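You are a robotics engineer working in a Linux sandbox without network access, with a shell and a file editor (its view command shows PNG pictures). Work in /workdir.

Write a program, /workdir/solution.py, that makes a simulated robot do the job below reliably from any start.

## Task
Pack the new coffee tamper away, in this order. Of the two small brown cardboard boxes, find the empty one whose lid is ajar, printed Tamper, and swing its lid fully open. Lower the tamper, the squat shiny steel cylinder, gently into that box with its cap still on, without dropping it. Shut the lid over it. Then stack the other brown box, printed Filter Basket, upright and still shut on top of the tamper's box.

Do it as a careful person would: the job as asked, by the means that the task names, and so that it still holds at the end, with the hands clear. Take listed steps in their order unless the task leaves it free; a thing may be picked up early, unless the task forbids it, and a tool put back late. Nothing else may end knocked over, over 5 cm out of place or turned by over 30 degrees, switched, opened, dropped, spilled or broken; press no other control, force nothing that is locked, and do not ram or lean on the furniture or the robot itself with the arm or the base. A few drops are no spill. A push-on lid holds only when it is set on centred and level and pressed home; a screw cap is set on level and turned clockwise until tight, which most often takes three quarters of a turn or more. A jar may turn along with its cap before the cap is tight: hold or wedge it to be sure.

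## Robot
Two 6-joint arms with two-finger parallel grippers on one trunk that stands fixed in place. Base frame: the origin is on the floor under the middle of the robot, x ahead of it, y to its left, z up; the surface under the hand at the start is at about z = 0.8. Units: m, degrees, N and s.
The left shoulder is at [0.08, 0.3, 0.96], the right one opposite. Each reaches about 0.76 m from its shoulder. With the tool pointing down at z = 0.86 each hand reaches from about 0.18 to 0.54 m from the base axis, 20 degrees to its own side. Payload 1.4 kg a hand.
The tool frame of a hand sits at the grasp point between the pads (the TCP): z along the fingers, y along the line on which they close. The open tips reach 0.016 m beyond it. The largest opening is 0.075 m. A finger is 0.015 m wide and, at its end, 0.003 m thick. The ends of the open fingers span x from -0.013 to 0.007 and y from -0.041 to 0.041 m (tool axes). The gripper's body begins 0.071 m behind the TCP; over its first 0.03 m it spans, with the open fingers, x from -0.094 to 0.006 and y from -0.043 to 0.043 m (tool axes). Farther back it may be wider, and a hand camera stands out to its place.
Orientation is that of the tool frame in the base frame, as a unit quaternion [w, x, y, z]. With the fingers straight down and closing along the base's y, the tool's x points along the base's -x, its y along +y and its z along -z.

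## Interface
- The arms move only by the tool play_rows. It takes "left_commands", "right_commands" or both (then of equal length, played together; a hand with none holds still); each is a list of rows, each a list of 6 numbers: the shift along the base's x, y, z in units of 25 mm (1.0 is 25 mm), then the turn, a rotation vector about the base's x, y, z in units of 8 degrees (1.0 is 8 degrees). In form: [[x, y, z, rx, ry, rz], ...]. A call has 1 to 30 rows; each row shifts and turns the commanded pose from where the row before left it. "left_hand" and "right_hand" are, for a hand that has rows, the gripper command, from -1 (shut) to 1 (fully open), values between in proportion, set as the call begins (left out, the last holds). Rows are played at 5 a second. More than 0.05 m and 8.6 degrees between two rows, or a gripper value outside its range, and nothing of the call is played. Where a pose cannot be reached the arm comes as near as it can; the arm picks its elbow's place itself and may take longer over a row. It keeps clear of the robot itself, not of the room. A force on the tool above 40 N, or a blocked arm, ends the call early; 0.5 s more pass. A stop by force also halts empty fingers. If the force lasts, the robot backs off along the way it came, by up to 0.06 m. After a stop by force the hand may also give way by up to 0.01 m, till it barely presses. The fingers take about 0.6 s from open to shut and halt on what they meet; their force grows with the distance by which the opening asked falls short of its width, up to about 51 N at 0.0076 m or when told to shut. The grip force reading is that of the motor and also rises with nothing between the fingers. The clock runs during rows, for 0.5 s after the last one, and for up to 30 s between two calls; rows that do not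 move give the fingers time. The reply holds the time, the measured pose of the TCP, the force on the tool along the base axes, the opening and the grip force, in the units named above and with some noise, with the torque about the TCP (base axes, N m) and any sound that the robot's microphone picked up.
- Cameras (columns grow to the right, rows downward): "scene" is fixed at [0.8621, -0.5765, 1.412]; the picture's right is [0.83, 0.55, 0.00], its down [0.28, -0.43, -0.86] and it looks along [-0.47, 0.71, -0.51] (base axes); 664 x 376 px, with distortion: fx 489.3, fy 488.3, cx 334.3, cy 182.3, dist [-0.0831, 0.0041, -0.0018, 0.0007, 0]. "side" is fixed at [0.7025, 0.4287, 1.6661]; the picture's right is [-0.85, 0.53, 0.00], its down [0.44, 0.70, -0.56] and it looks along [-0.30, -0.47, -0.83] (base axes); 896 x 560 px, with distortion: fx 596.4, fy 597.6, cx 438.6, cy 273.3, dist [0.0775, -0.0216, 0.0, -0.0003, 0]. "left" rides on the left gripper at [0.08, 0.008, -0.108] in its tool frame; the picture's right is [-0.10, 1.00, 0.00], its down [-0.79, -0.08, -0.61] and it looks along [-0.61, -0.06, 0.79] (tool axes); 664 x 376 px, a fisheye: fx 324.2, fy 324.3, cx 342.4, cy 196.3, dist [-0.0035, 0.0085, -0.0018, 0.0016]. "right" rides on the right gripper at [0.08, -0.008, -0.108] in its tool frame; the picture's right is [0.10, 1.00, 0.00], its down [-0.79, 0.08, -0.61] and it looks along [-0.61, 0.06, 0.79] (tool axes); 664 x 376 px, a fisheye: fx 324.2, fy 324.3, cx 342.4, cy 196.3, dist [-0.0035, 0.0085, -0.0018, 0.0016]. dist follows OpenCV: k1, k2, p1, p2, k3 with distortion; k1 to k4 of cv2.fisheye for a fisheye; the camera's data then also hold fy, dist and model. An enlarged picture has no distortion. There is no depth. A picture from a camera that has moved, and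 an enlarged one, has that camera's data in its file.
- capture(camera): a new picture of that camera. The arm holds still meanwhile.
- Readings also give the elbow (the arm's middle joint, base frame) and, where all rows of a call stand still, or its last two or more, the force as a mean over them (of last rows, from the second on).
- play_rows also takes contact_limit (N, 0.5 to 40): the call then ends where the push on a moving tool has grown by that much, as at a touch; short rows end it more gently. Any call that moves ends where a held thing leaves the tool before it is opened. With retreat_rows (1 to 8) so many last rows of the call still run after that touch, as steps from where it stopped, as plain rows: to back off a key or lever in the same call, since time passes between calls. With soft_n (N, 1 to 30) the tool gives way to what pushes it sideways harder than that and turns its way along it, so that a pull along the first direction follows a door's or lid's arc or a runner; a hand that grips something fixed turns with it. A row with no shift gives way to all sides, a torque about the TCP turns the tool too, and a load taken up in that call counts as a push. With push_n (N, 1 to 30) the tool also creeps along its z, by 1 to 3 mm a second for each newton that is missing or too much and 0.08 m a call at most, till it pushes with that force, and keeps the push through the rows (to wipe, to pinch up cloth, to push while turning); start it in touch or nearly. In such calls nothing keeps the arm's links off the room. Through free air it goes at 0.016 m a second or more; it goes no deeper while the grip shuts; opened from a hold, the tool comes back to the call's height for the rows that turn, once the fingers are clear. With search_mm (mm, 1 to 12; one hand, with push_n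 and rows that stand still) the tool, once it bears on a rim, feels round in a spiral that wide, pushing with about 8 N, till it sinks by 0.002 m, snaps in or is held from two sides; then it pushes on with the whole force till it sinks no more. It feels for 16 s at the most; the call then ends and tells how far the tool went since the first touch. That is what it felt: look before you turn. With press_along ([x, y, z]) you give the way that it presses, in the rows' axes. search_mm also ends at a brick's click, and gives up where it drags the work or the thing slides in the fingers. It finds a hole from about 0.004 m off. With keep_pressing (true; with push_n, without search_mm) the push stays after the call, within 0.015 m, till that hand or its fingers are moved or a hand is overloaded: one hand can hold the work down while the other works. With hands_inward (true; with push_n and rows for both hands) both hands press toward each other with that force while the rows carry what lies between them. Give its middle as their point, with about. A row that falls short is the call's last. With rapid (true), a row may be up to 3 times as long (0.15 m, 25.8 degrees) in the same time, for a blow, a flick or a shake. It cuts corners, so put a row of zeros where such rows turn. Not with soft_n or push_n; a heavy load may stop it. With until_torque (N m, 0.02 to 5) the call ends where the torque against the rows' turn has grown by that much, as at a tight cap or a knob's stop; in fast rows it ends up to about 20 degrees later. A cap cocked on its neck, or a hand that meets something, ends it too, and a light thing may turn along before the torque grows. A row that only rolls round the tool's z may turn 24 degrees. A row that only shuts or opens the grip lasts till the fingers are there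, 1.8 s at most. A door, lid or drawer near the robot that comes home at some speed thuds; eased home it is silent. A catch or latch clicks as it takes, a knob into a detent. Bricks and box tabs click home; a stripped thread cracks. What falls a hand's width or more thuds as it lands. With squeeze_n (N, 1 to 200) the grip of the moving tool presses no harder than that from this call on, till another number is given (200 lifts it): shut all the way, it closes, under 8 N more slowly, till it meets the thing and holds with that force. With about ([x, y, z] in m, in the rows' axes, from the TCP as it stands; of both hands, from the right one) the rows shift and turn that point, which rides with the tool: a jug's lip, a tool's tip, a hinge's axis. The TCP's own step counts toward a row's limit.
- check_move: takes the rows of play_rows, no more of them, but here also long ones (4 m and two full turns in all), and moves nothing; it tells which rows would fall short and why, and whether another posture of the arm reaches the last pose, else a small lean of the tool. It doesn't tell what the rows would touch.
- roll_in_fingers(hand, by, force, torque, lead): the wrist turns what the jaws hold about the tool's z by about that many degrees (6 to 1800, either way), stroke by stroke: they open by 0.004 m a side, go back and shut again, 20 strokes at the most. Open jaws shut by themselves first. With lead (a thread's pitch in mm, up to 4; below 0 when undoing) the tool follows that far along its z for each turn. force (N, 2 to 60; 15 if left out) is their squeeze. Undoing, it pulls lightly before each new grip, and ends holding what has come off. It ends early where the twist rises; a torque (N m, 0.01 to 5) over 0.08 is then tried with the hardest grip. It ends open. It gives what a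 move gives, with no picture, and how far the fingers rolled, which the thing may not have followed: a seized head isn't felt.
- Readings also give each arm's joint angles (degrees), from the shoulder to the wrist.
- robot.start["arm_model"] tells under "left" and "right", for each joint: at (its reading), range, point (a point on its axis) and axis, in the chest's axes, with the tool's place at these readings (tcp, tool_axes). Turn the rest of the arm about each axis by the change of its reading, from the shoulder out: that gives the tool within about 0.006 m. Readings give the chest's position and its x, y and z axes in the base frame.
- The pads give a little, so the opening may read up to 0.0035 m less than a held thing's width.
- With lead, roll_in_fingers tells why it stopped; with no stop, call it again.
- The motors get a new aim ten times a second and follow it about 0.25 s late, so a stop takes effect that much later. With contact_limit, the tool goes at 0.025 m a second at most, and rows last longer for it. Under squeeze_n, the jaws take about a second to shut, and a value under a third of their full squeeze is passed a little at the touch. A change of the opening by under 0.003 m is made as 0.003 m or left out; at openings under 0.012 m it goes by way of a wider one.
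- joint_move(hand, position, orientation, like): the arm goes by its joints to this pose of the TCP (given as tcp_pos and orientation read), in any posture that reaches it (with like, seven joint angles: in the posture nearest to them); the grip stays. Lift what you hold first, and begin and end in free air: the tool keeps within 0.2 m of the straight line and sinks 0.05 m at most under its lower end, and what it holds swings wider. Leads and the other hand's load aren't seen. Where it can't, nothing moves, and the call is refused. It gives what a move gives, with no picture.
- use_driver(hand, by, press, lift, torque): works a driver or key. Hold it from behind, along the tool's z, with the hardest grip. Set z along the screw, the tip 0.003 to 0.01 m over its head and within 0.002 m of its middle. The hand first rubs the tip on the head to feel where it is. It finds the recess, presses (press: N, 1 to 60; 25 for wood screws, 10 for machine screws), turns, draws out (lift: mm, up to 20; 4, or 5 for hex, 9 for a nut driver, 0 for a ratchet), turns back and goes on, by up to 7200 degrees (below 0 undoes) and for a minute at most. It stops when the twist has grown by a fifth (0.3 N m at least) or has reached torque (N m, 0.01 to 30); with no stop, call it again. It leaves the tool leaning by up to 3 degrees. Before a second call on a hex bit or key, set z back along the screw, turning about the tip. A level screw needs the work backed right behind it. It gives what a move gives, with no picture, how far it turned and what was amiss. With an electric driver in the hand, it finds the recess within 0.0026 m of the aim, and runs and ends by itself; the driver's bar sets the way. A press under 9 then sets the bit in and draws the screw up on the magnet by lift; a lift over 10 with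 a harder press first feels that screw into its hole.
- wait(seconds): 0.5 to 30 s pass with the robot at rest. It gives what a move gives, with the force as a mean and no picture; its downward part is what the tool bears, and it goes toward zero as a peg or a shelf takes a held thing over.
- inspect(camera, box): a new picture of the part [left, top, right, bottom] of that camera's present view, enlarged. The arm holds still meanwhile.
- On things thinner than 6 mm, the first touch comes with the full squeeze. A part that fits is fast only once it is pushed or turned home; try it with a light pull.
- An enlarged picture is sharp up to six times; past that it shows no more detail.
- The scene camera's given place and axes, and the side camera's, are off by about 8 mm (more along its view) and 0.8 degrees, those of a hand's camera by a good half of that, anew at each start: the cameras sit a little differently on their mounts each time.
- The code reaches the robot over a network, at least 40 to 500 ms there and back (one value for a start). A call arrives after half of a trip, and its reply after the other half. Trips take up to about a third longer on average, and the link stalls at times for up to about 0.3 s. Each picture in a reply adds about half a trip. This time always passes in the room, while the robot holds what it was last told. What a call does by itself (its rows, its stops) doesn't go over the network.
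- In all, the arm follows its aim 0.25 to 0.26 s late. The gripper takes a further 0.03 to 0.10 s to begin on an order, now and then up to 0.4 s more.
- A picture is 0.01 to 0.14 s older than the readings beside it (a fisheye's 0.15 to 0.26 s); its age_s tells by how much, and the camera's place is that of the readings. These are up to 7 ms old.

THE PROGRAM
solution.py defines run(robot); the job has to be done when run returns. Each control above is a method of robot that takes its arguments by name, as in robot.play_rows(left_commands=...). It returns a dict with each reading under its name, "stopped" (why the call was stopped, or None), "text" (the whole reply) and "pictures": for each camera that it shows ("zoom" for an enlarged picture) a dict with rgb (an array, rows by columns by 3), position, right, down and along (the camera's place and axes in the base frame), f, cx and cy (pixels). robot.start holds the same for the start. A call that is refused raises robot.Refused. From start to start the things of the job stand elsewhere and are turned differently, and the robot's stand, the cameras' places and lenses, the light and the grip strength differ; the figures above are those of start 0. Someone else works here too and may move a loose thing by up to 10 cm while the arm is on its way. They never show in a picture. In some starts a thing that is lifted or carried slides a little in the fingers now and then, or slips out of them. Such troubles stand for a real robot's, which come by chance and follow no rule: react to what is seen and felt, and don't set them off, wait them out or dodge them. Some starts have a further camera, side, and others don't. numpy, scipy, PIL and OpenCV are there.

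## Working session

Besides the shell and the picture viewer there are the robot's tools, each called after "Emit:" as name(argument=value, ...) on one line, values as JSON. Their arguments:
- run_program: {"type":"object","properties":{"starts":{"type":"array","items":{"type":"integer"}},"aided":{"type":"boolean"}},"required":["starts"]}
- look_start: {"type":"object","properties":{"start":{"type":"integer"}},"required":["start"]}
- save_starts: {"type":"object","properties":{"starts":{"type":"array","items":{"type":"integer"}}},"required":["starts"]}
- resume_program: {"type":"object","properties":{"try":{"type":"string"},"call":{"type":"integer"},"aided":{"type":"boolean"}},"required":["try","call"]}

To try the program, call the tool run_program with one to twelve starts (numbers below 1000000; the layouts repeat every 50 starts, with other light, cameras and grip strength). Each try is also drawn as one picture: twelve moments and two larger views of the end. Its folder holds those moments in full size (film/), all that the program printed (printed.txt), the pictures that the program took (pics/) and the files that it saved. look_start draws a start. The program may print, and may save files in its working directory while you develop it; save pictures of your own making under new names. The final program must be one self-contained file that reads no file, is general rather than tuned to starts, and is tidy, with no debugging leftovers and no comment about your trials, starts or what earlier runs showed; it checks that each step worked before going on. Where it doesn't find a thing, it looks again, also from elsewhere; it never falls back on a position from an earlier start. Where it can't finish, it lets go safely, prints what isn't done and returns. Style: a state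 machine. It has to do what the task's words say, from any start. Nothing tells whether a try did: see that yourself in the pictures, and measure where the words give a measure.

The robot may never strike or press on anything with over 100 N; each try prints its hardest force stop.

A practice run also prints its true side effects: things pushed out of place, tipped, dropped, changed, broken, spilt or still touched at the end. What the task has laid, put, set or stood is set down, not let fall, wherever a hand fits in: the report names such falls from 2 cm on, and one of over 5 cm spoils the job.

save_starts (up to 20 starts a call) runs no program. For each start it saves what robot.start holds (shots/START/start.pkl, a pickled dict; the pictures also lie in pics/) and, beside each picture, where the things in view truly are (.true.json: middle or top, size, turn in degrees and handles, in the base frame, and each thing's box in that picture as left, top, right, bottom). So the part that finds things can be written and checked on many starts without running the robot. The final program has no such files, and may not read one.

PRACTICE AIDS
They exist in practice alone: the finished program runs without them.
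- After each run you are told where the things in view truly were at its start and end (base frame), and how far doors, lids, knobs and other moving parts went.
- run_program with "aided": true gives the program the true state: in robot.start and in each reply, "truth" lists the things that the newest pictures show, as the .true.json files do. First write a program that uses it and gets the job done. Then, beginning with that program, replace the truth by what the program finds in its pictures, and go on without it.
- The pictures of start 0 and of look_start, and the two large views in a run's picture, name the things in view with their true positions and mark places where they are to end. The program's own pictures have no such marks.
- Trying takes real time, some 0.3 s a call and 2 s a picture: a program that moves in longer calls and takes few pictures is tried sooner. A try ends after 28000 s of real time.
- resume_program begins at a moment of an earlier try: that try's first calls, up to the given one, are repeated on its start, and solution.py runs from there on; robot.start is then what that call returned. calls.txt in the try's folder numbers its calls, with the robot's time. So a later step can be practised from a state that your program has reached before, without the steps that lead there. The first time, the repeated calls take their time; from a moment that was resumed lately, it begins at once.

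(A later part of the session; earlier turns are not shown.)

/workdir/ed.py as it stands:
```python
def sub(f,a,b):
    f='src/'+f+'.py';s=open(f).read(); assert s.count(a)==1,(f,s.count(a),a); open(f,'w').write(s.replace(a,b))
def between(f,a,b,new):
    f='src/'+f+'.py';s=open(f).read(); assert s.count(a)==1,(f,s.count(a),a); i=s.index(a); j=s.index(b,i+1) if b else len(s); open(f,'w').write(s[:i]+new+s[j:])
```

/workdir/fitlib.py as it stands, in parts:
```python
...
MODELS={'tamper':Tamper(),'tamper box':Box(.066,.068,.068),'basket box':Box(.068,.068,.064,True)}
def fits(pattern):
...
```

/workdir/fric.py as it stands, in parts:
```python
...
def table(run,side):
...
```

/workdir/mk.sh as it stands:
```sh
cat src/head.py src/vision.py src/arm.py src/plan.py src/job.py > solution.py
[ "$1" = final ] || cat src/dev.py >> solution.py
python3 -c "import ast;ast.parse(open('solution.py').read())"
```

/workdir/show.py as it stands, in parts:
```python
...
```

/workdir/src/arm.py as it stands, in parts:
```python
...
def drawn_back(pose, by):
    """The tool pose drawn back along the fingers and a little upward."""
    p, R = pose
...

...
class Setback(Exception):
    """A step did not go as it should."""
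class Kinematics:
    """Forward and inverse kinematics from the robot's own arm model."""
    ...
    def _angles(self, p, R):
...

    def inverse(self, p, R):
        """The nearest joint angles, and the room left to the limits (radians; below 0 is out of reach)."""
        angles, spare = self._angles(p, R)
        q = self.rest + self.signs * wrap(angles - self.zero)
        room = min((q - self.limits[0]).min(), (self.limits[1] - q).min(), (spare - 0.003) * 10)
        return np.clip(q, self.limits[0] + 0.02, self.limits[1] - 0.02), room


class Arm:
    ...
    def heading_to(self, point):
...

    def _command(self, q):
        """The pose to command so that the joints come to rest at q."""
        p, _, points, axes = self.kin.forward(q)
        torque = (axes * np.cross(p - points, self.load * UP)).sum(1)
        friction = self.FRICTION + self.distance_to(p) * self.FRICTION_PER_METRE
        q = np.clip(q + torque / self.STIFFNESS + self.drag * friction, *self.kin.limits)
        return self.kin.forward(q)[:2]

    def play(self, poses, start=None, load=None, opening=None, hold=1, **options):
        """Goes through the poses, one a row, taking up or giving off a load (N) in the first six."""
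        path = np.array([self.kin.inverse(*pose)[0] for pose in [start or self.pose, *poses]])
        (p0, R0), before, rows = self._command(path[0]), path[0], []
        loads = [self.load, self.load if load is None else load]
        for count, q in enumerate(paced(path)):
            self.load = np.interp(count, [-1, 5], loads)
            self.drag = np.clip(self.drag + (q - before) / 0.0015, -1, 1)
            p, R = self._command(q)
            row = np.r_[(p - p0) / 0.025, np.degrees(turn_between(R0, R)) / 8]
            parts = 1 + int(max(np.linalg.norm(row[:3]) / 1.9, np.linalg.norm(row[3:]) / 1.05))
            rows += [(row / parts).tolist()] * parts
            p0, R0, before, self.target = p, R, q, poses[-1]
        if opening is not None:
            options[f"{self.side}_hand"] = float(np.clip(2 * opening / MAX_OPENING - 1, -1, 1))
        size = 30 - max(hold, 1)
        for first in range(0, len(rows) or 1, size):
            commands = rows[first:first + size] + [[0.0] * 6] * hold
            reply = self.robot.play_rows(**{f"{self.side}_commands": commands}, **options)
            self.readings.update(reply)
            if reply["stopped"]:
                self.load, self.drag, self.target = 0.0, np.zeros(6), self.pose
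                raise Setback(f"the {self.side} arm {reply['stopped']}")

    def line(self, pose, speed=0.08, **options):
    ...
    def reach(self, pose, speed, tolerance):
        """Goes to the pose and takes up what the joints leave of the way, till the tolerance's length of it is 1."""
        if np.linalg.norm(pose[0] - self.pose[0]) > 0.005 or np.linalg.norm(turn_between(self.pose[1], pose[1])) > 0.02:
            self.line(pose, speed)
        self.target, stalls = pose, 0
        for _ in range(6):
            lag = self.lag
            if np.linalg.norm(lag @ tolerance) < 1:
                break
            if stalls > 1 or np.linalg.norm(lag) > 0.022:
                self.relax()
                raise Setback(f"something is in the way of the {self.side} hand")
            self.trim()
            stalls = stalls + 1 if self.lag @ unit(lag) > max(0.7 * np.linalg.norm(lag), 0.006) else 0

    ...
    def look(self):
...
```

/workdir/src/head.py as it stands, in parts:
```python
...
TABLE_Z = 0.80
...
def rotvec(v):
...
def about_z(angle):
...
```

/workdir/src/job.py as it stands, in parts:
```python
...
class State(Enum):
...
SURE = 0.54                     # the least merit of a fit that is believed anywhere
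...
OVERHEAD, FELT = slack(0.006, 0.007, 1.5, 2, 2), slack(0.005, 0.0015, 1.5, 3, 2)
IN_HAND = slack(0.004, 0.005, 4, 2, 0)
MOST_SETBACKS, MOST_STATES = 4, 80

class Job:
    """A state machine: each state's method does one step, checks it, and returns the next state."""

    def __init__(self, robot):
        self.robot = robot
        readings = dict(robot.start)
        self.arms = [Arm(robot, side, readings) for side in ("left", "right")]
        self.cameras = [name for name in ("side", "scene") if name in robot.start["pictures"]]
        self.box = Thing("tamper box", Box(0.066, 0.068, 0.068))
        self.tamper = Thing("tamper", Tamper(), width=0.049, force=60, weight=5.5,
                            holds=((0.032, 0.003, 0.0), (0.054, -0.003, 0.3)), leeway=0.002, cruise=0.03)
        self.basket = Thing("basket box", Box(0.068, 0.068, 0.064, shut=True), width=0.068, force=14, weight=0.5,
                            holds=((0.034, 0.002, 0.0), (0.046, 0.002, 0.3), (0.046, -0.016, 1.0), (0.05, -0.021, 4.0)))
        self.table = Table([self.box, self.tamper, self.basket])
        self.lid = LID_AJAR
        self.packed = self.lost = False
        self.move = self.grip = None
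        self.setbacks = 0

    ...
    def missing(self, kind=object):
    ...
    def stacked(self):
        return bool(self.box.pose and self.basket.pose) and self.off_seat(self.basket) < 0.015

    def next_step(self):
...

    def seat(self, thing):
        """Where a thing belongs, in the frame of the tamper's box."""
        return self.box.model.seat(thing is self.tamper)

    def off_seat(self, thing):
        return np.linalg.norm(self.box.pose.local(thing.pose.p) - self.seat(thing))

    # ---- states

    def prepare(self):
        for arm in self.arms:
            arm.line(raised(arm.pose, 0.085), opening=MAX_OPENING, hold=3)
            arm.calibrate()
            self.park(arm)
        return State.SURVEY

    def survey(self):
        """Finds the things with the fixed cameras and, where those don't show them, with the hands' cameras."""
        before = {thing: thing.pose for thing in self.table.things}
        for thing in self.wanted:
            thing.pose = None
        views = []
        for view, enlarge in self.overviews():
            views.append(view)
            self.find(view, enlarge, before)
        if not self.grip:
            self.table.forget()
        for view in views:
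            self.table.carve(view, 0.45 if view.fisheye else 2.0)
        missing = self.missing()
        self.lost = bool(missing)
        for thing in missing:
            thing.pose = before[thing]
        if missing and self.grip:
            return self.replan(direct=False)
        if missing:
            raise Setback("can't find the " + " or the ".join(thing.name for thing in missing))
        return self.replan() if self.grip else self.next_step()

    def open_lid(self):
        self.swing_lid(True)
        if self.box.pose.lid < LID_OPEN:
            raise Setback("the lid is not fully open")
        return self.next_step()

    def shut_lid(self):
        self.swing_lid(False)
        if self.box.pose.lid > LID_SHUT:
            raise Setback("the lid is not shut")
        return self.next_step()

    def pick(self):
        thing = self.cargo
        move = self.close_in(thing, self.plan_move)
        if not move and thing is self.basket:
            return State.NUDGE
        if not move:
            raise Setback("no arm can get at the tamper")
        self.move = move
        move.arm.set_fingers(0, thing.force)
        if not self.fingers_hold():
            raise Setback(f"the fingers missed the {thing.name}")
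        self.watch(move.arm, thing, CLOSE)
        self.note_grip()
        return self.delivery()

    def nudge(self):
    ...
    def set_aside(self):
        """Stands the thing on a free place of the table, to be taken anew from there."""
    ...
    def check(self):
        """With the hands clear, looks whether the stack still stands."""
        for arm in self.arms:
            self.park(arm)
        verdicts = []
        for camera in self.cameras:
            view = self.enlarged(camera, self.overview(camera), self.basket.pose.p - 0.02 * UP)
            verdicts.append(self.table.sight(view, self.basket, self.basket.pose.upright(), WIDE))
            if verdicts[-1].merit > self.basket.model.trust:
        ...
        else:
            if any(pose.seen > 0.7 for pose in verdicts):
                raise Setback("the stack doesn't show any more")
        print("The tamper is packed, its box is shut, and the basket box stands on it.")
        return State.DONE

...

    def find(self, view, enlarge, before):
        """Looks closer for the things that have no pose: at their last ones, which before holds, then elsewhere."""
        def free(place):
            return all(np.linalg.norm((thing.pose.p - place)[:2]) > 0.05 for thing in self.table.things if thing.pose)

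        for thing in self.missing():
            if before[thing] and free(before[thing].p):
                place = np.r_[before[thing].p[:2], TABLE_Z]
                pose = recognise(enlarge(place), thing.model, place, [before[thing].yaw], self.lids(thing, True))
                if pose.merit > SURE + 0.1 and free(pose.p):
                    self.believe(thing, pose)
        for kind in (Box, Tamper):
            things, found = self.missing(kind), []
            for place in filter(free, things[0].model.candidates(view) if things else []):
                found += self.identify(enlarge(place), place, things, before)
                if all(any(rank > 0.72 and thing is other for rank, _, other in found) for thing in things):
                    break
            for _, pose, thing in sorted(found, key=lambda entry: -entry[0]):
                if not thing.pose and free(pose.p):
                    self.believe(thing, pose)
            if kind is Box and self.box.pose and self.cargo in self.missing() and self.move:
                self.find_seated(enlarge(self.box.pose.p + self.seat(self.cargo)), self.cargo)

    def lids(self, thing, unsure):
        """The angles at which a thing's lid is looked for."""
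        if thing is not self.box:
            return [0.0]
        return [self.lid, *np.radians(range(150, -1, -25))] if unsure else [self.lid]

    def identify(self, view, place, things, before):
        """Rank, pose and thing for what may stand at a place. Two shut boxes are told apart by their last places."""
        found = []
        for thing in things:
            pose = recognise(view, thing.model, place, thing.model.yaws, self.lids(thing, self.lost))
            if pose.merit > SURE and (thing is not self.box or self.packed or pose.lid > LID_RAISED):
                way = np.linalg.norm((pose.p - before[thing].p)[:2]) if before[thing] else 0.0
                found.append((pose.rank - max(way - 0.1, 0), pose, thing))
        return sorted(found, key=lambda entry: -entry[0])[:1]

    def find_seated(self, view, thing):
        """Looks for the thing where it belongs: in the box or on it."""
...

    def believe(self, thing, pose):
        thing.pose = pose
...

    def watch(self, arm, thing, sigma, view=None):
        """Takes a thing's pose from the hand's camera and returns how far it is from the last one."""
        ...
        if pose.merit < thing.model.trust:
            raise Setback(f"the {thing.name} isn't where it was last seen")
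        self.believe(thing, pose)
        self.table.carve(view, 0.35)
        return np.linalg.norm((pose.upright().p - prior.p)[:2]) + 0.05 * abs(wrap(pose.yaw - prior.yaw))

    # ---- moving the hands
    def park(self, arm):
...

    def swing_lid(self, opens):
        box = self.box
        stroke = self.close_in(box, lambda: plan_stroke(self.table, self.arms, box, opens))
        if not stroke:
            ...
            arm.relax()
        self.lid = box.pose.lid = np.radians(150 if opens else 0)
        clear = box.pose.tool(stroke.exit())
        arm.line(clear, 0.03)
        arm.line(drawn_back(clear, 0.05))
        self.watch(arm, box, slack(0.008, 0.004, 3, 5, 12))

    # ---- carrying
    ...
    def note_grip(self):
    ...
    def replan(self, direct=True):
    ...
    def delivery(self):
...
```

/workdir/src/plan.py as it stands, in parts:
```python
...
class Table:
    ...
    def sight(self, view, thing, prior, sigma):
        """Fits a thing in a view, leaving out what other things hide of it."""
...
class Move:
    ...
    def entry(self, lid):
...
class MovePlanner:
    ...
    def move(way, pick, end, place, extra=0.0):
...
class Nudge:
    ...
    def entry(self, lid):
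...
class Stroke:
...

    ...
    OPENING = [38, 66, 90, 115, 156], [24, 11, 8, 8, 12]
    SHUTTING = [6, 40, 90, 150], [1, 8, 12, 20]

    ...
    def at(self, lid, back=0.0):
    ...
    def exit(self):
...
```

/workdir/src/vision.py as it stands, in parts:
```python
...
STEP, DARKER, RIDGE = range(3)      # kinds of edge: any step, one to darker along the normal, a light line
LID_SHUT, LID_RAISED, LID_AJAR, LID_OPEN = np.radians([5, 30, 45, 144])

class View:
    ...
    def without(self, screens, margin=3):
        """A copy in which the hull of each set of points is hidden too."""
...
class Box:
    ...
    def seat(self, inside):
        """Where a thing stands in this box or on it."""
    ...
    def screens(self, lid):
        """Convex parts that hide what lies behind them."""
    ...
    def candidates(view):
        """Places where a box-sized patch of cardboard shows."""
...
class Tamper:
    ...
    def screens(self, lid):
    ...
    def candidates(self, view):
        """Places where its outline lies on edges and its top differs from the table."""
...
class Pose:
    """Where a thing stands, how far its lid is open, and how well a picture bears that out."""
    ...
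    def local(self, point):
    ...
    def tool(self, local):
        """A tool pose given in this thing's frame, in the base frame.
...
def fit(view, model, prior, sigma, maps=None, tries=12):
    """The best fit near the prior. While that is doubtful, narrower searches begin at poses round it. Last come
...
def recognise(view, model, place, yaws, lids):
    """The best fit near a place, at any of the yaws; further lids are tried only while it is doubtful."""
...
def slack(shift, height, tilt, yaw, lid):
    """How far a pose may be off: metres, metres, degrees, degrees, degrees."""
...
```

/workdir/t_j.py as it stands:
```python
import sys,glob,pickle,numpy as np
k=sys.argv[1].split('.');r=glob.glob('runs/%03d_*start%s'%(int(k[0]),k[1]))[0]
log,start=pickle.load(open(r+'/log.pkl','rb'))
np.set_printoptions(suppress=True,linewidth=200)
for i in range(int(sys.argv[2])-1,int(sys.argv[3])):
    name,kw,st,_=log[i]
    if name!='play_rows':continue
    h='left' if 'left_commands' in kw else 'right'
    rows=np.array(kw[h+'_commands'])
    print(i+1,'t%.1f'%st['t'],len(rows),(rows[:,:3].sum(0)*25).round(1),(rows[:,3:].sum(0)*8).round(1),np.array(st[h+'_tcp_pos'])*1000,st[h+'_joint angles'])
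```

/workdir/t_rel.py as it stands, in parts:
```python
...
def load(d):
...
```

```bash
cd /workdir && cat > t_shut.py <<'E'
from fitlib import *
M=MODELS['tamper box'];T=MODELS['tamper']
last={}
for r,i,f,c,v,p in fits('runs/02[0-3]_*'):
    if f['name']!='tamper box':continue
    prev=last.get(r,1);last[r]=p.lid
    if c in('left','right') and abs(p.lid)<0.35 and prev>1:
        tl=f['truth'].get('tamper box lid',{}).get('now')
        o=[]
        for lid in (0,50,75,100,125,150):
            q=fit(v,M,Pose(p.p,p.R,np.radians(lid)),slack(.008,.004,3,5,12),None,2)
            o.append('%3.0f:%.2f/%.2f'%(np.degrees(q.lid),q.rank,q.lid_support))
        b=Pose(p.p,p.R,np.radians(150))
        vv=v.without([b.at(s) for s in M.screens(b.lid) if np.linalg.norm(b.at(s).mean(0)-v.p)<np.linalg.norm(b.at([0,0,.035])-v.p)-.005])
        t=fit(vv,T,Pose(p.at([0,0,.002]),p.R),slack(.003,.004,2,2,0))
        print(r,i,'true',tl,'m%.2f'%p.merit,' '.join(o),'T%.2f'%t.merit)
E
python3 t_shut.py 2>&1 | cut -c1-170
```

```text
020_start10 42 true -0.0 m0.68  -1:0.68/0.53  64:0.70/0.52  64:0.70/0.52  93:0.10/0.19 134:0.12/0.20 156:0.11/0.20 T0.18
020_start11 53 true -0.0 m0.71   2:0.71/0.69   3:0.71/0.69  85:0.69/0.51  85:0.69/0.51 136:0.29/0.28 145:0.29/0.28 T0.05
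020_start12 47 true -0.0 m0.73  -1:0.73/0.56  67:0.69/0.46  67:0.69/0.45 131:0.44/0.36 131:0.45/0.36 132:0.45/0.36 T0.13
020_start3 52 true -0.0 m0.74  -1:0.73/0.49  -1:0.74/0.50  71:0.85/0.64 108:0.27/0.26 128:0.19/0.23 171:0.18/0.22 T0.16
020_start45 48 true -0.0 m0.68  -0:0.68/0.82  62:0.66/0.57  62:0.66/0.57 108:0.16/0.23 143:0.16/0.24 143:0.18/0.25 T0.23
020_start5 42 true -0.0 m0.70  -0:0.70/0.53  69:0.80/0.61  69:0.79/0.60 104:0.13/0.20 154:0.17/0.23 154:0.17/0.23 T0.19
020_start6 47 true -0.0 m0.71  -1:0.71/0.50  72:0.71/0.56  72:0.71/0.55  96:0.30/0.29 128:0.34/0.31 164:0.36/0.33 T0.20
020_start8 55 true -0.0 m0.71   4:0.72/0.68   5:0.72/0.69  90:0.70/0.49  90:0.70/0.49 140:0.18/0.23 159:0.20/0.23 T0.04
020_start9 40 true -0.0 m0.68  -1:0.68/0.51  67:0.69/0.51  67:0.69/0.50 112:0.10/0.20 127:0.05/0.17 149:0.03/0.16 T0.19
021_start102 39 true -0.0 m0.73  -1:0.74/0.47  66:0.26/0.24  90:0.67/0.41  91:0.66/0.41 125:0.29/0.27 153:0.33/0.29 T0.15
021_start11 42 true -0.0 m0.74   4:0.73/0.69   6:0.74/0.64  88:0.71/0.51  88:0.71/0.51 123:0.20/0.23 165:0.25/0.26 T0.05
021_start119 52 true -0.0 m0.72   1:0.72/0.62  22:0.62/0.40  90:0.52/0.39  91:0.52/0.39 125:0.08/0.19 150:0.12/0.21 T0.06
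021_start123 69 true -0.0 m0.75  -1:0.75/0.52  60:0.60/0.37  60:0.58/0.36 120:0.33/0.30 120:0.32/0.29 167:0.50/0.37 T0.24
021_start137 49 true -0.0 m0.73  -1:0.73/0.61  60:0.56/0.38  60:0.56/0.38  87:0.24/0.26 119:0.24/0.27 148:0.17/0.24 T0.14
021_start140 49 true -0.0 m0.69  -0:0.70/0.54  -0:0.70/0.54  75:0.76/0.59  75:0.76/0.59 139:0.09/0.19 171:0.13/0.21 T0.14
021_start146 72 true -0.0 m0.74  -1:0.74/0.63  60:0.75/0.53  60:0.75/0.54  89:0.23/0.24 115:0.17/0.22 169:0.31/0.28 T0.27
021_start148 50 true -0.0 m0.68  -1:0.69/0.46  76:0.72/0.55  77:0.72/0.54  77:0.72/0.55 120:0.15/0.22 153:0.11/0.20 T0.14
021_start149 45 true -0.0 m0.78   3:0.78/0.75   3:0.78/0.73  75:0.35/0.29 101:0.66/0.44 132:0.35/0.30 132:0.34/0.30 T0.13
021_start45 46 true -0.0 m0.69  -0:0.68/0.83  61:0.63/0.54  61:0.63/0.54  91:0.14/0.22 134:0.11/0.21 156:0.13/0.22 T0.21
021_start8 49 true -0.0 m0.71   3:0.71/0.67   4:0.70/0.67  87:0.67/0.49  87:0.67/0.49 125:0.21/0.24 165:0.28/0.27 T0.04
023_start123 42 true -0.0 m0.75  -1:0.75/0.53  64:0.65/0.40  66:0.46/0.32 101:0.28/0.27 101:0.28/0.27 166:0.44/0.34 T0.19
023_start14 37 true -0.0 m0.71  -1:0.71/0.60  71:0.70/0.52  71:0.70/0.52  71:0.69/0.51 145:0.03/0.16 153:0.11/0.20 T0.16
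023_start146 37 true -0.0 m0.66  -0:0.70/0.55  61:0.65/0.44  66:0.46/0.34  96:0.37/0.32 121:0.18/0.23 146:0.23/0.26 T0.15
023_start15 45 true -0.0 m0.69  -1:0.69/0.44  77:0.80/0.59  77:0.80/0.60  77:0.80/0.59 126:0.17/0.22 148:0.19/0.23 T0.13
023_start16 41 true -0.0 m0.71   3:0.71/0.63  59:0.18/0.22  96:0.62/0.41  96:0.62/0.41 131:0.36/0.31 131:0.37/0.31 T0.27
023_start17 38 true -0.0 m0.71  -1:0.71/0.45  -1:0.71/0.45  73:0.79/0.59  73:0.78/0.58 122:0.35/0.30 153:0.31/0.29 T0.19
023_start21 32 true 44.3 m0.62  -1:0.64/0.75  -1:0.66/0.59  74:0.41/0.33  74:0.41/0.33 114:0.03/0.15 151:0.05/0.16 T0.18
023_start22 39 true 149.5 m0.74  -3:0.74/0.68  52:0.73/0.56  52:0.73/0.57 128:0.84/0.69 145:0.86/0.70 145:0.86/0.70 T0.74
023_start8 52 true -0.0 m0.71   3:0.71/0.66   4:0.71/0.67  88:0.68/0.50  88:0.68/0.49 129:0.26/0.26 168:0.18/0.23 T0.04
```

```bash
cd /workdir && grep -v "^    #" runs/023_start21/out.txt | head -30 | cut -c1-190; python3 t_j.py 23.16 137 143 | cut -c1-200; python3 show.py 23.16 136 143 | cut -c1-170
```

```text
== PREPARE #0
== SURVEY #6
  f0 #8 rec tamper box [ 7.834e+02 -2.000e-01  7.917e+02] yaw 96.5 tilt [-0.   0.1] lid 58.0 m0.19 s0.32 l0.48 v1.00 ERR [196.4 212.   -8.3] y18.5 l13.7
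  f1 #8 rec basket box [805.7  31.4 793.4] yaw 45.4 tilt [-0.1 -1.5] lid 0.0 m0.18 s0.32 l0.50 v1.00 ERR [ 284.5 -242.1   -6.7] y-20.6 l0.0
  f2 #9 rec tamper box [514.4 273.1 793.6] yaw -114.2 tilt [0.9 0.5] lid 32.9 m0.80 s0.80 l0.77 v1.00 ERR [-71.6 485.7  -6.4] y-12.2 l-11.4
  f3 #9 rec basket box [515.9 274.8 805.1] yaw -24.0 tilt [0.3 0.1] lid 0.0 m0.91 s0.91 l0.50 v1.00 ERR [-4.8  2.9  5.1] y0.0 l0.0
  f4 #10 rec tamper box [ 580.6 -211.6  801.3] yaw 168.7 tilt [0.5 0. ] lid 43.9 m0.79 s0.85 l0.79 v1.00 ERR [-5.8  0.4  1.3] y0.7 l-0.4
  f5 #10 rec basket box [ 580.8 -219.1  790.2] yaw 78.9 tilt [-0.3 -3.4] lid 0.0 m0.67 s0.75 l0.50 v1.00 ERR [  59.5 -494.6   -9.9] y12.9 l0.0
  f6 #11 rec tamper box [ 225.4 -265.5  795.2] yaw -0.1 tilt [-0.  0.] lid 60.7 m0.01 s0.29 l0.63 v1.00 ERR [-361.6  -53.5   -4.8] y11.9 l16.4
  f7 #11 rec basket box [ 242.3 -262.   803.7] yaw 44.8 tilt [-0.6 -0.5] lid 0.0 m0.00 s0.10 l0.50 v1.00 ERR [-279.3 -534.5    3.7] y-21.2 l0.0
  f8 #12 rec tamper box [203.5 -64.6 761.9] yaw -0.3 tilt [3.6 0. ] lid 64.2 m0.00 s0.37 l0.62 v1.00 ERR [-379.8  147.4  -38.2] y11.7 l19.9
  f9 #12 rec basket box [239.8 -69.  800.5] yaw -1.7 tilt [0.  0.1] lid 0.0 m0.00 s0.09 l0.50 v1.00 ERR [-281.2 -340.9    0.5] y22.3 l0.0
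  f10 #13 rec tamper [695.4   8.  804.4] yaw 0.0 tilt [0.2 0.2] lid 0.0 m0.78 s0.78 l0.50 v1.00 ERR [-5.4  0.2 -0.6] y0.0 l0.0
  f11 #15 rec basket box [820.7  73.2 783.3] yaw -0.1 tilt [-0.4 -2.5] lid 0.0 m0.14 s0.30 l0.50 v1.00 ERR [ 299.3 -201.3  -16.7] y23.9 l0.0
  f12 #16 rec basket box [ 590.7 -174.3  777.4] yaw -11.8 tilt [ 1.2 -0.3] lid 0.0 m0.53 s0.67 l0.50 v1.00 ERR [  70.9 -446.6  -22.6] y12.2 l0.0
  f13 #17 rec basket box [ 571.2 -236.2  800. ] yaw 67.3 tilt [0.5 0.6] lid 0.0 m0.18 s0.38 l0.50 v1.00 ERR [  50.8 -507.5    0. ] y1.3 l0.0
  f14 #18 rec basket box [226.9 299.7 814.6] yaw 89.6 tilt [0.8 2.5] lid 0.0 m0.09 s0.46 l0.50 v0.94 ERR [-293.2   30.3   14.6] y23.6 l0.0
  f15 #20 rec basket box [847.3  14.2 801.9] yaw 74.2 tilt [ 3.8 -0.3] lid 0.0 m0.22 s0.49 l0.50 v0.73 ERR [ 338.6 -258.8   38.3] y8.2 l0.0
  f16 #20 rec basket box [ 798.8 -116.1  796.5] yaw 52.1 tilt [ 1.5 -0.5] lid 0.0 m0.17 s0.41 l0.50 v1.00 ERR [ 282.9 -389.8   11.3] y-13.9 l0.0
  f17 #20 rec basket box [ 493.2 -461.1  810. ] yaw 18.6 tilt [-3.7 -4.9] lid 0.0 m0.29 s0.65 l0.50 v0.71 ERR [ -39.2 -748.2   54.2] y42.6 l0.0
  f18 #22 rec basket box [851.4  12.  802.6] yaw 38.7 tilt [ 3.6 -1.9] lid 0.0 m0.24 s0.54 l0.50 v0.72 ERR [ 342.5 -266.5   35.5] y-27.3 l0.0
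  f19 #22 rec basket box [ 669.6 -319.1  795. ] yaw 67.8 tilt [ 4.2 -0.5] lid 0.0 m0.36 s0.56 l0.50 v0.63 ERR [ 163.6 -593.    19.6] y1.8 l0.0
  f20 #22 rec basket box [ 806.3 -111.6  795.4] yaw 55.5 tilt [4.6 0.5] lid 0.0 m0.22 s0.51 l0.50 v1.00 ERR [ 301.3 -381.8   26.5] y-10.5 l0.0
  f21 #22 rec basket box [ 571.9 -181.7  798.8] yaw -15.1 tilt [ 1.7 -5. ] lid 0.0 m0.52 s0.69 l0.50 v0.90 ERR [  56.6 -470.8   32.4] y8.9 l0.0
  f22 #24 rec basket box [862.4  27.1 783.9] yaw 66.4 tilt [-0.5 -2.3] lid 0.0 m0.22 s0.45 l0.50 v1.00 ERR [ 339.2 -253.9  -16.9] y0.4 l0.0
  f23 #24 rec basket box [ 844.8 -161.7  789.9] yaw 48.3 tilt [ 2.7 -2.2] lid 0.0 m0.16 s0.48 l0.50 v1.00 ERR [ 333.6 -441.6   16.8] y-17.7 l0.0
  f24 #24 rec basket box [ 585.3 -188.4  796.5] yaw -14.3 tilt [ 1.3 -5.2] lid 0.0 m0.46 s0.65 l0.50 v1.00 ERR [  68.8 -478.6   25.3] y9.7 l0.0
  f25 #24 rec basket box [ 659.5 -322.7  796.2] yaw 69.9 tilt [ 8.2 -3. ] lid 0.0 m0.22 s0.44 l0.50 v1.00 ERR [ 165.6 -604.7   44.3] y3.9 l0.0
  f26 #24 rec basket box [ 798.  -412.6  801.7] yaw 38.6 tilt [-3.6 -2.4] lid 0.0 m0.16 s0.48 l0.50 v1.00 ERR [ 263.9 -693.3    4.1] y-27.4 l0.0
  f27 #27 rec basket box [875.   43.1 799.5] yaw 21.0 tilt [ 0.1 -0.3] lid 0.0 m0.31 s0.49 l0.50 v0.70 ERR [ 354.2 -230.    -0.9] y45.0 l0.0
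137 t253.8 22 [ 380.8 -185.8  -92.1] [ 11.9 -37.3  18.2] [645.4 139.1 900.5] [25.1, 50.4, 0.0, 67.8, 13.1, 135.4, 31.7]
139 t258.1 16 [ 62.2  51.4 -22.5] [0.4 6.5 0.5] [703.8 188.2 856.1] [17.7, 78.0, 0.0, 20.0, 39.1, 129.4, 27.5]
140 t260.5 9 [-2.5  1.1 -9.2] [-0.5 -1.6 -0. ] [720.8 184.7 900.4] [17.6, 66.7, 0.0, 38.2, 21.6, 129.5, 27.6]
141 t262.9 9 [ 2.1  1.2 43.5] [-0. -0. -0.] [710.1 189.1 906. ] [17.5, 73.8, 0.0, 19.2, 39.6, 129.1, 27.3]
142 t264.4 4 [0. 0. 0.] [0. 0. 0.] [709.5 189.2 904.2] [17.5, 73.7, 0.0, 19.6, 39.7, 129.1, 27.3]
143 t267.0 10 [-37.4 -24.9  32.9] [0.1 0.3 0.2] [669.2 167.3 922. ] [20.8, 59.0, 0.0, 42.8, 35.1, 131.3, 30.4]
 f42 #138 fit BSK [728.4 193.9 791.3] yaw 29.1 tilt [6.2 -0.1] lid 0.0 m0.85 s0.85 l0.50 v1.00 ERR [10.7 3.8 0.8] y0.1 l0.0 
PICK: something is in the way of the left hand 
== RECOVER #140 
```

```bash
cd /workdir && python3 show.py 23.16 130 146 -v | cut -c1-200; python3 - <<'E'
import pickle,numpy as np
log,st=pickle.load(open('runs/023_start16/log.pkl','rb'))
n,k,s,p=log[138]
print(np.round(np.array(k['left_commands'])*[25,25,25,8,8,8],1).tolist())
print(s['text'][:900])
E
```

```text
 #130 t236 r n7 [582 -091 882] lag [0.2 0.8 -2.5] F [2.4 0.4 2.4] op 000 0.1 | B[575 -113 834]/0 L-0.0 [729 190 832]/0 
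 #131 t238 r n7 [582 -091 882] lag [-0.4 0.9 -4.7] F [3.5 1.0 4.1] op 000 0.0 | B[575 -113 834]/0 L-0.0 [729 190 832]/0 
 #132 t240 r n7 [583 -093 885] lag [-0.5 1.7 -3.1] F [-4.4 -1.4 -1.7] op 000 0.0 | B[575 -113 834]/0 L-0.0 [729 190 832]/0 
 #133 t241 r n3 [0.582 -090 894] lag [0.3 -0.5 -0.1] F [-4.6 -2.6 -1.5] op 000 0.1 | B[575 -113 834]/0 L-0.0 [729 190 832]/0 
 #134 t243 r n7 [559 -0.096 944] lag [-0.2 -0.8 4.6] F [-5.1 -2.7 -3.4] op 000 0.1 | B[575 -113 834]/0 L-0.0 [729 190 832]/0 
 f41 #135 fit BOX [578.4 -118. 797.4] yaw 57.3 tilt [-0.5 3.8] lid 2.9 m0.71 s0.71 l0.63 v1.00 ERR [2.1 4.7 -3.8] y0.3 l2.9 
== PICK #135 
 plan ('left' 63 (0.046 -0.016 1.0) 0 'cost 3.4' None 'turn' 270) 
 #136 t249 r n20 [269 -320 993] lag [-0.4 -0.5 -3.3] F [1.2 0.7 1.0] op 000 0.2 | B[575 -113 834]/0 L-0.0 [729 190 832]/0 
 #137 t254 l n22 [645 139 900] lag [1.5 1.8 4.2] F [-4.5 1.8 0.9] op 075 0.1 | B[575 -113 834]/0 L-0.0 [729 190 832]/0 
 f42 #138 fit BSK [728.4 193.9 791.3] yaw 29.1 tilt [6.2 -0.1] lid 0.0 m0.85 s0.85 l0.50 v1.00 ERR [10.7 3.8 0.8] y0.1 l0.0 
 #139 t258 l n16 [703 188 856] lag [16. -5.4 27.9] F [8.1 -2.8 -2.9] op 075 0.0 | B[575 -113 834]/0 L-0.0 [729 190 832]/0 
 #140 t260 l n9 [720 184 900] lag [-17. 3.5 -44.3] F [-11.9 4.6 1.6] op 075 0.1 | B[575 -113 834]/0 L-0.0 [729 190 832]/0 
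PICK: something is in the way of the left hand 
== RECOVER #140 
 #141 t263 l n9 [710 189 0.906] lag [10.7 -4.4 -5.6] F [4.9 -2.3 -0.4] op 075 0.1 | B[575 -113 834]/0 L-0.0 [729 190 832]/0 
 #142 t264 l n4 [709 189 904] lag [11.3 -4.5 -3.8] F [3.7 -0.7 -0.6] op 075 0.1 | B[575 -113 834]/0 L-0.0 [729 190 832]/0 
 #143 t267 l n10 [669 167 0.922] lag [3.7 0.4 18.6] F [-3.0 2.4 -2.6] op 075 0.0 | B[575 -113 834]/0 L-0.0 [729 190 832]/0 
 #144 t272 l n22 [0.273 322 1.0037] lag [-4. -1.3 -13.7] F [1.5 0.3 2.5] op 075 0.1 | B[575 -113 834]/0 L-0.0 [729 190 832]/0 
== SURVEY #144 
 f43 #146 rec BOX [581.9 -113.7 786.9] yaw 57.8 tilt [0.6 0.2] lid 5.2 m0.80 s0.80 l0.82 v1.00 ERR [7.5 -0.4 -13.1] y0.8 l5.2 
[[1.6, 4.9, -2.9, 0.2, 1.0, -0.1], [4.3, 2.7, -1.1, 0.1, 0.4, -0.0], [6.2, 3.7, -1.5, 0.0, 0.5, 0.1], [6.4, 3.8, -1.6, 0.0, 0.5, 0.1], [6.4, 3.8, -1.6, 0.0, 0.5, 0.1], [6.4, 3.8, -1.6, 0.0, 0.5, 0.1], [6.4, 3.8, -1.6, 0.0, 0.5, 0.1], [6.4, 3.8, -1.6, 0.0, 0.5, 0.1], [6.4, 3.8, -1.6, 0.0, 0.5, 0.1], [4.4, 2.6, -1.1, 0.0, 0.3, 0.0], [2.8, 1.6, -0.7, 0.0, 0.2, 0.0], [2.3, 2.3, -1.0, 0.0, 0.3, 0.0], [1.5, 5.2, -2.4, 0.0, 0.5, 0.1], [0.5, 3.8, -1.8, 0.0, 0.3, 0.0], [0.2, 1.7, -0.8, 0.0, 0.1, 0.0], [0.0, 0.0, 0.0, 0.0, 0.0, 0.0]]
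t: 258.1
left_tcp_pos: [0.7038, 0.1882, 0.8561]
left_orientation: [0.438, -0.197, 0.863, 0.157]
left_ft_force: [8.1, -2.8, -2.9]
left_ft_torque: [0.08, 0.1, 0.04]
left_opening: 0.0752
left_finger_force: 0.0
left_joint angles: [17.7, 78.0, 0.0, 20.0, 39.1, 129.4, 27.5]
left_elbow: [0.3251, 0.2149, 1.015]
right_tcp_pos: [0.2691, -0.3205, 0.9929]
right_orientation: [0.22, 0.05, 0.974, -0.007]
right_ft_force: [1.9, 1.2, 2.2]
right_ft_torque: [-0.03, -0.01, -0.04]
right_opening: 0.0004
right_finger_force: 0.0
right_joint angles: [-6.0, -27.8, 0.0, 123.5, 58.9, 89.5, 0.0]
right_elbow: [-0.0419, -0.2891, 1.1939]
left joints allow a turn about the tool's z of: [0.0, -90.0]
chest position: [-0.0, 0.0001, 0.9601]
chest axes: [[1.0, 0.0, 0.0], [0.0, 1.0, 0.0], [0.0, 0.0, 1.0]]
```

```bash
cd /workdir && cat > t_sp.py <<'E'
from fitlib import *
out=[]
for r in sorted(glob.glob('runs/02[0-3]_*')):
    log,st=pickle.load(open(r+'/log.pkl','rb'))
    K={s:Kinematics(st['arm_model'][s],np.array(st['chest position'])) for s in('left','right')}
    L={int(l.split()[0][1:]):l for l in open(r+'/out.txt') if l.startswith('    #')}
    for i,(n,k,s,p) in enumerate(log):
        if n!='play_rows':continue
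        h='left' if 'left_commands' in k else 'right'
        P=np.array(s[h+'_tcp_pos']);R=Rot.from_quat(np.roll(s[h+'_orientation'],-1)).as_matrix()
        a,sp=K[h]._angles(P,R)
        if s[h+'_joint angles'][3]<48: out.append((s[h+'_joint angles'][3],r[5:],i+1,round(sp*1000,1),round(np.degrees(a[2]),1),L[i+1].split('lag')[1].split('F')[0],len(k[h+'_commands'])))
print(K['left'].links,np.degrees(K['left'].zero))
for o in sorted(out)[:45]:print(*o)
E
python3 t_sp.py
```

```text
Traceback (most recent call last):
  File "/workdir/t_sp.py", line 4, in <module>
    log,st=pickle.load(open(r+'/log.pkl','rb'))
                       ~~~~^^^^^^^^^^^^^^^^^^^
FileNotFoundError: [Errno 2] No such file or directory: 'runs/022_start148/log.pkl'
```

```bash
cd /workdir && sed -i "s/runs\/02\[0-3\]_\*/runs\/02[013]_*/" t_sp.py && python3 t_sp.py | head -32
```

```text
[np.float64(0.26399202639473784), np.float64(0.25227756539177243), np.float64(0.0740138290704041)] [ -0.42770026  63.51516633  78.49000371 -76.03599838  -0.27127596
   0.20788484]
18.6 020_start8 211 0.2 12.4  [ 3.5 -1.4  1.7]  7
19.2 023_start16 141 0.7 12.4  [10.7 -4.4 -5.6]  9
19.6 023_start16 142 0.9 12.4  [11.3 -4.5 -3.8]  4
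19.8 020_start11 188 0.5 12.4  [10.2 -0.3 27.3]  15
20.0 023_start16 139 0.5 12.4  [16.  -5.4 27.9]  16
20.3 021_start148 71 1.1 12.4  [-25.2  10.3 -11. ]  16
21.8 020_start8 208 1.3 12.4  [ 18.6 -12.9  13. ]  12
22.0 020_start11 81 1.3 12.4  [36.   4.6 14.8]  8
22.9 020_start8 210 1.9 12.4  [ 14.5 -10.    2.6]  7
23.5 020_start8 79 1.8 12.4  [-10.4  -0.7 -13.9]  28
24.2 020_start11 80 2.0 12.4  [44.9  3.4  0. ]  30
24.2 021_start11 204 2.0 12.4  [ 1.3 -0.5 -9.3]  7
24.4 020_start11 203 2.3 12.4  [ 1.  -2.1  4.7]  6
25.0 020_start8 103 2.3 12.4  [-9.6 -5.1  0. ]  28
25.1 020_start12 92 2.8 12.4  [ 6.1  1.9 -3.2]  26
25.1 021_start148 60 2.3 12.4  [0.2 0.7 2.9]  3
25.3 021_start11 206 2.8 12.4  [ 0.  -0.1  5.8]  3
25.4 021_start148 62 2.7 12.4  [ 0.4 -0.   3.6]  3
25.4 021_start148 66 2.7 12.4  [ 0.9 -1.6  0.2]  6
25.7 021_start11 209 2.7 12.4  [-0.6 -0.1 -8.5]  7
25.7 021_start148 63 2.6 12.4  [ 0.2 -0.3  3.8]  3
26.0 021_start148 68 3.0 12.4  [ 1.8 -0.3  0.7]  7
26.1 020_start11 204 2.9 12.4  [0.  0.  2.6]  3
26.1 020_start11 205 2.6 12.4  [0.4 0.1 3.1]  3
26.1 021_start11 171 2.7 12.4  [ 2.  -2.3 13.2]  22
26.1 023_start13 112 2.9 12.4  [-22.8  -4.3 -17.1]  13
26.4 021_start148 64 3.2 12.8  [-0. -0. -1.]  3
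26.8 021_start11 207 3.6 13.5  [ 1.  -0.5 -4. ]  3
26.9 021_start148 59 3.4 13.1  [-1.1 -1.  -3.7]  17
27.1 020_start11 106 3.3 13.0  [33.1  3.1 10.3]  26
```

```bash
cd /workdir && cat > e8.py <<'E'
from ed import *
sub('plan','SHUTTING = [6, 40, 90, 150], [1, 8, 12, 20]','SHUTTING = [6, 40, 90, 120, 150], [1, 8, 10, 14, 28]')
sub('vision','LID_SHUT, LID_RAISED, LID_AJAR, LID_OPEN = np.radians([5, 30, 45, 144])','LID_SHUT, LID_RAISED, LID_AJAR, LID_OPEN, LID_STOP = np.radians([8, 28, 45, 144, 150])')
# keep the arm from stretching out
sub('arm','''    def inverse(self, p, R):''','''    def spare(self, p, R):
        """How much farther the arm could stretch."""
        return self._angles(p, R)[1]

    def inverse(self, p, R):''')
sub('arm','''    def _command(self, q):''','''    def attainable(self, pose):
        """The pose, leaned outward by some degrees if need be: an arm that is quite stretched drops."""
        across = about_z(self.heading_to(pose[0]))[:, 1]
        for lean in np.radians(np.arange(0, 8, 0.25)):
            R = rotvec(-lean * across) @ pose[1]
            if self.kin.spare(pose[0], R) > 0.007:
                break
        return pose[0], R

    def _command(self, q):''')
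sub('arm','''        path = np.array([self.kin.inverse(*pose)[0] for pose in [start or self.pose, *poses]])''','''        poses = [self.attainable(pose) for pose in poses]
        path = np.array([self.kin.inverse(*pose)[0] for pose in [start or self.pose, *poses]])''')
sub('arm','''        if np.linalg.norm(pose[0] - self.pose[0]) > 0.005 or np''','''        pose = self.attainable(pose)
        if np.linalg.norm(pose[0] - self.pose[0]) > 0.005 or np''')
# job
sub('job','''        return bool(self.box.pose and self.basket.pose) and self.off_seat(self.basket) < 0.015
''','''        if not (self.box.pose and self.basket.pose) or self.grip:
            return False
        offset = self.box.pose.local(self.basket.pose.p)
        return np.linalg.norm(offset[:2]) < 0.018 and offset[2] > self.box.model.height / 2
''')
between('job','    def off_seat(self, thing):','    # ---- states','')
between('job','    def open_lid(self):','    def pick(self):','''    def open_lid(self):
        self.watch(self.swing_lid(True), self.box, PUSHED)
        if self.lid < LID_OPEN:
            raise Setback("the lid is not fully open")
        return self.next_step()

    def shut_lid(self):
        arm, box = self.swing_lid(False), self.box
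        view = arm.look()
        self.watch(arm, box, PUSHED, view)
        still_open = Pose(box.pose.p, box.pose.R, LID_STOP)
        lid, box.pose.lid = self.lid, LID_STOP
        self.lid = box.pose.lid = LID_STOP if self.seated(view, self.tamper) else lid
        if self.lid > LID_SHUT:
            raise Setback("the lid is not shut")
        return self.next_step()

''')
sub('job','''        still_open = Pose(box.pose.p, box.pose.R, LID_STOP)
''','')
sub('job','''IN_HAND = slack(0.004, 0.005, 4, 2, 0)''','''IN_HAND, PUSHED = slack(0.004, 0.005, 4, 2, 0), slack(0.008, 0.004, 3, 5, 12)''')
sub('job','''        self.lid = box.pose.lid = np.radians(150 if opens else 0)
        clear = box.pose.tool(stroke.exit())
        arm.line(clear, 0.03)
        arm.line(drawn_back(clear, 0.05))
        self.watch(arm, box, slack(0.008, 0.004, 3, 5, 12))
''','''        self.lid = box.pose.lid = LID_STOP * opens
        clear = box.pose.tool(stroke.exit())
        arm.line(clear, 0.03)
        arm.line(drawn_back(clear, 0.05))
        return arm
''')
sub('job','''    def swing_lid(self, opens):
''','''    def swing_lid(self, opens):
        """Pushes the lid round its hinge with a finger, and returns the arm that did it."""
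''')
between('job','    def find_seated(self, view, thing):','    def believe(self','''    def seated(self, view, thing):
        """The thing's pose if it shows where it belongs: in the box or on it."""
        box = self.box.pose
        pose = self.table.sight(view, thing, Pose(box.at(self.seat(thing)), box.R), slack(0.003, 0.004, 2, 2, 0))
        return pose if pose.merit > thing.model.trust else None

    def find_seated(self, view, thing):
        thing.pose = pose = self.seated(view, thing)
        if pose and thing is self.tamper and np.linalg.norm(self.box.pose.local(pose.p) - self.seat(thing)) < 0.009:
            self.packed, thing.pose = True, None

''')
between('job','    def find(self, view, enlarge, before):','    def lids(self','''    def find(self, view, enlarge, before):
        """Looks closer for the things that have no pose: at their last ones, which before holds, then elsewhere."""
        def free(place):
            return all(apart(thing.pose.p, place) for thing in self.table.things if thing.pose)

        for thing in self.missing():
            if before[thing] and free(before[thing].p):
                place = np.r_[before[thing].p[:2], TABLE_Z]
                pose = recognise(enlarge(place), thing.model, place, [before[thing].yaw], self.lids(thing, True))
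                if pose.merit > SURE + 0.1 and free(pose.p) and self.may_be(thing, pose):
                    self.believe(thing, pose)
        for kind in (Box, Tamper):
            things, found = self.missing(kind), []
            for place in filter(free, things[0].model.candidates(view) if things else []):
                found += [entry for entry in self.identify(enlarge(place), place, things, before) if free(entry[1].p)]
                if sum(rank > 0.72 for rank, _, _ in likeliest(found)) == len(things):
                    break
            for _, pose, thing in likeliest(found):
                self.believe(thing, pose)
            if kind is Box and self.box.pose and self.cargo in self.missing() and self.move:
                self.find_seated(enlarge(self.box.pose.p + self.seat(self.cargo)), self.cargo)

    def may_be(self, thing, pose):
        """Till the tamper is in it, its box is known by its raised lid."""
        return thing is not self.box or self.packed or pose.lid > LID_RAISED

''')
between('job','    def identify(self','    def seated(self','''    def identify(self, view, place, things, before):
        """Rank, pose and thing for all that may stand at a place. Two shut boxes are told apart by their last places."""
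        for thing in things:
            pose = recognise(view, thing.model, place, thing.model.yaws, self.lids(thing, self.lost))
            if pose.merit > SURE and self.may_be(thing, pose):
                way = np.linalg.norm((pose.p - before[thing].p)[:2]) if before[thing] else 0.0
                yield pose.rank - max(way - 0.1, 0), pose, thing

''')
sub('job','''class Job:
''','''def apart(a, b):
    return np.linalg.norm((a - b)[:2]) > 0.05


def likeliest(found):
    """Of the (rank, pose, thing) found, the best one, or the best two that are two things at two places."""
    pairs = [(a, b) for a, b in itertools.combinations(found, 2) if a[2] is not b[2] and apart(a[1].p, b[1].p)]
    return max(pairs + [(entry,) for entry in found], key=lambda entries: sum(e[0] - 0.45 for e in entries), default=())


class Job:
''')
sub('job','''            raise Setback(f"the {thing.name} isn't where it was last seen")
''','''            raise Setback(f"the {thing.name} isn't where it was last seen")
        if not self.may_be(thing, pose):
            self.basket.pose, thing.pose = pose, None
            raise Setback("that box is shut, so it must be the basket box")
''')
sub('job','''            if any(pose.seen > 0.7 for pose in verdicts):
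''','''            if any(pose.seen > 0.7 for pose in verdicts):
                self.basket.pose = None
''')
sub('job','''                self.park(arm)
        return State.SURVEY

    def give_up''','''                self.park(arm)
        return State.CHECK if self.stacked else State.SURVEY

    def give_up''')
sub('job','''            self.replan(direct=False)
            self.set_aside()
''','''            self.move.place, self.move.turn = self.origin, 0.0
            self.set_aside()
''')
sub('job','''        self.note_grip()
        return self.delivery()
''','''        self.origin = thing.pose
        self.note_grip()
        return self.delivery()
''')
sub('job','self.move = self.grip = None','self.move = self.grip = self.origin = None')
E
python3 e8.py && sh mk.sh && grep -n "off_seat" src/*.py; python3 show.py 23.21 27 60 | cut -c1-150 | head -20
```

```text
 f27 #27 rec BSK [875. 43.1 799.5] yaw 21.0 tilt [0.1 -0.3] lid 0.0 m0.31 s0.49 l0.50 v0.70 ERR [354.2 -230. -0.9] y45.0 l0.0 
 f28 #27 rec BSK [562. -213.8 813.4] yaw 76.6 tilt [0.1 -0.3] lid 0.0 m0.63 s0.73 l0.50 v0.59 ERR [41.2 -486.8 13.8] y10.6 l0.0 
 f29 #27 rec BSK [228.4 240.8 829.6] yaw 87.4 tilt [-0.1 2.] lid 0.0 m0.32 s0.43 l0.50 v0.91 ERR [-292.9 -25.1 44.7] y21.4 l0.0 
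 f30 #27 rec BSK [219.2 132.8 813.8] yaw -3.4 tilt [1. -4.] lid 0.0 m0.38 s0.56 l0.50 v1.00 ERR [-298.2 -153.6 -9.1] y20.6 l0.0 
 f31 #27 rec BSK [245.3 438.4 813.] yaw -2.0 tilt [-6. 0.9] lid 0.0 m0.32 s0.38 l0.50 v0.80 ERR [-295.2 169.2 30.4] y22.0 l0.0 
== OPEN_LID #28 
 plan ('left' 'tilt 30' 'over -8' 0.075) 
 f32 #30 fit BOX [509.4 283.1 805.5] yaw -114.1 tilt [2.2 -3.6] lid -0.4 m0.62 s0.62 l0.89 v0.93 ERR [-71.1 484.6 7.7] y-12.1 l-44.7 
 f33 #32 fit BOX [512.3 281.6 804.3] yaw -114.1 tilt [2.3 -3.8] lid -0.4 m0.64 s0.64 l0.85 v0.91 ERR [-69.1 484.2 5.4] y-12.1 l-44.7 
 f34 #34 fit BOX [516.2 277.8 800.5] yaw -113.1 tilt [2.1 -3.] lid -1.2 m0.58 s0.58 l0.65 v0.98 ERR [-67. 484.4 0.9] y-11.1 l-45.5 
 f35 #36 fit BOX [515.5 280.1 800.9] yaw -114.2 tilt [1.1 -3.2] lid -0.7 m0.53 s0.53 l0.71 v0.96 ERR [-69.6 486.6 1.] y-12.2 l-45.0 
OPEN_LID: the BOX isn't where it was last seen 
== RECOVER #36 
== SURVEY #40 
 f36 #42 rec BOX [516. 275. 802.8] yaw -113.9 tilt [0.6 0.7] lid 8.3 m0.92 s0.92 l0.93 v1.00 ERR [-70.4 487.7 2.8] y-11.9 l-36.0 
 f37 #43 rec tamper [695.3 8.4 805.1] yaw 0.0 tilt [0.2 0.3] lid 0.0 m0.77 s0.77 l0.50 v1.00 ERR [-5.5 0.7 0.1] y0.0 l0.0 
 f38 #44 rec BSK [580.7 -219.3 790.] yaw 78.9 tilt [-0.3 -3.4] lid 0.0 m0.66 s0.75 l0.50 v1.00 ERR [59.4 -494.9 -10.1] y12.9 l0.0 
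== OPEN_LID #45 
 plan ('left' 'tilt 30' 'over -8' 0.075) 
 f39 #47 fit BOX [519.5 282.1 798.3] yaw -113.5 tilt [-0.1 -3.3] lid -0.6 m0.70 s0.70 l0.57 v0.88 ERR [-67.9 483.4 -1.5] y-11.5 l-44.9 
```

```bash
cd /workdir && cat > e9.py <<'E'
from ed import *
sub('job','''        lid, box.pose.lid = self.lid, LID_STOP
        self.lid = box.pose.lid = LID_STOP if self.seated(view, self.tamper) else lid
        if self.lid > LID_SHUT:
            raise Setback("the lid is not shut")
''','''        seen = box.pose
        self.believe(box, Pose(seen.p, seen.R, LID_STOP))
        if self.seated(view, self.tamper):
            raise Setback("the tamper still shows")
        self.believe(box, seen)
        if self.lid > LID_SHUT:
            raise Setback("the lid is not quite shut")
''')
sub('job','''            self.basket.pose, thing.pose = pose, None
''','''            self.basket.pose, thing.pose, self.lid = pose, None, LID_AJAR
''')
E
python3 e9.py && sh mk.sh
```

```text
(no output)
```

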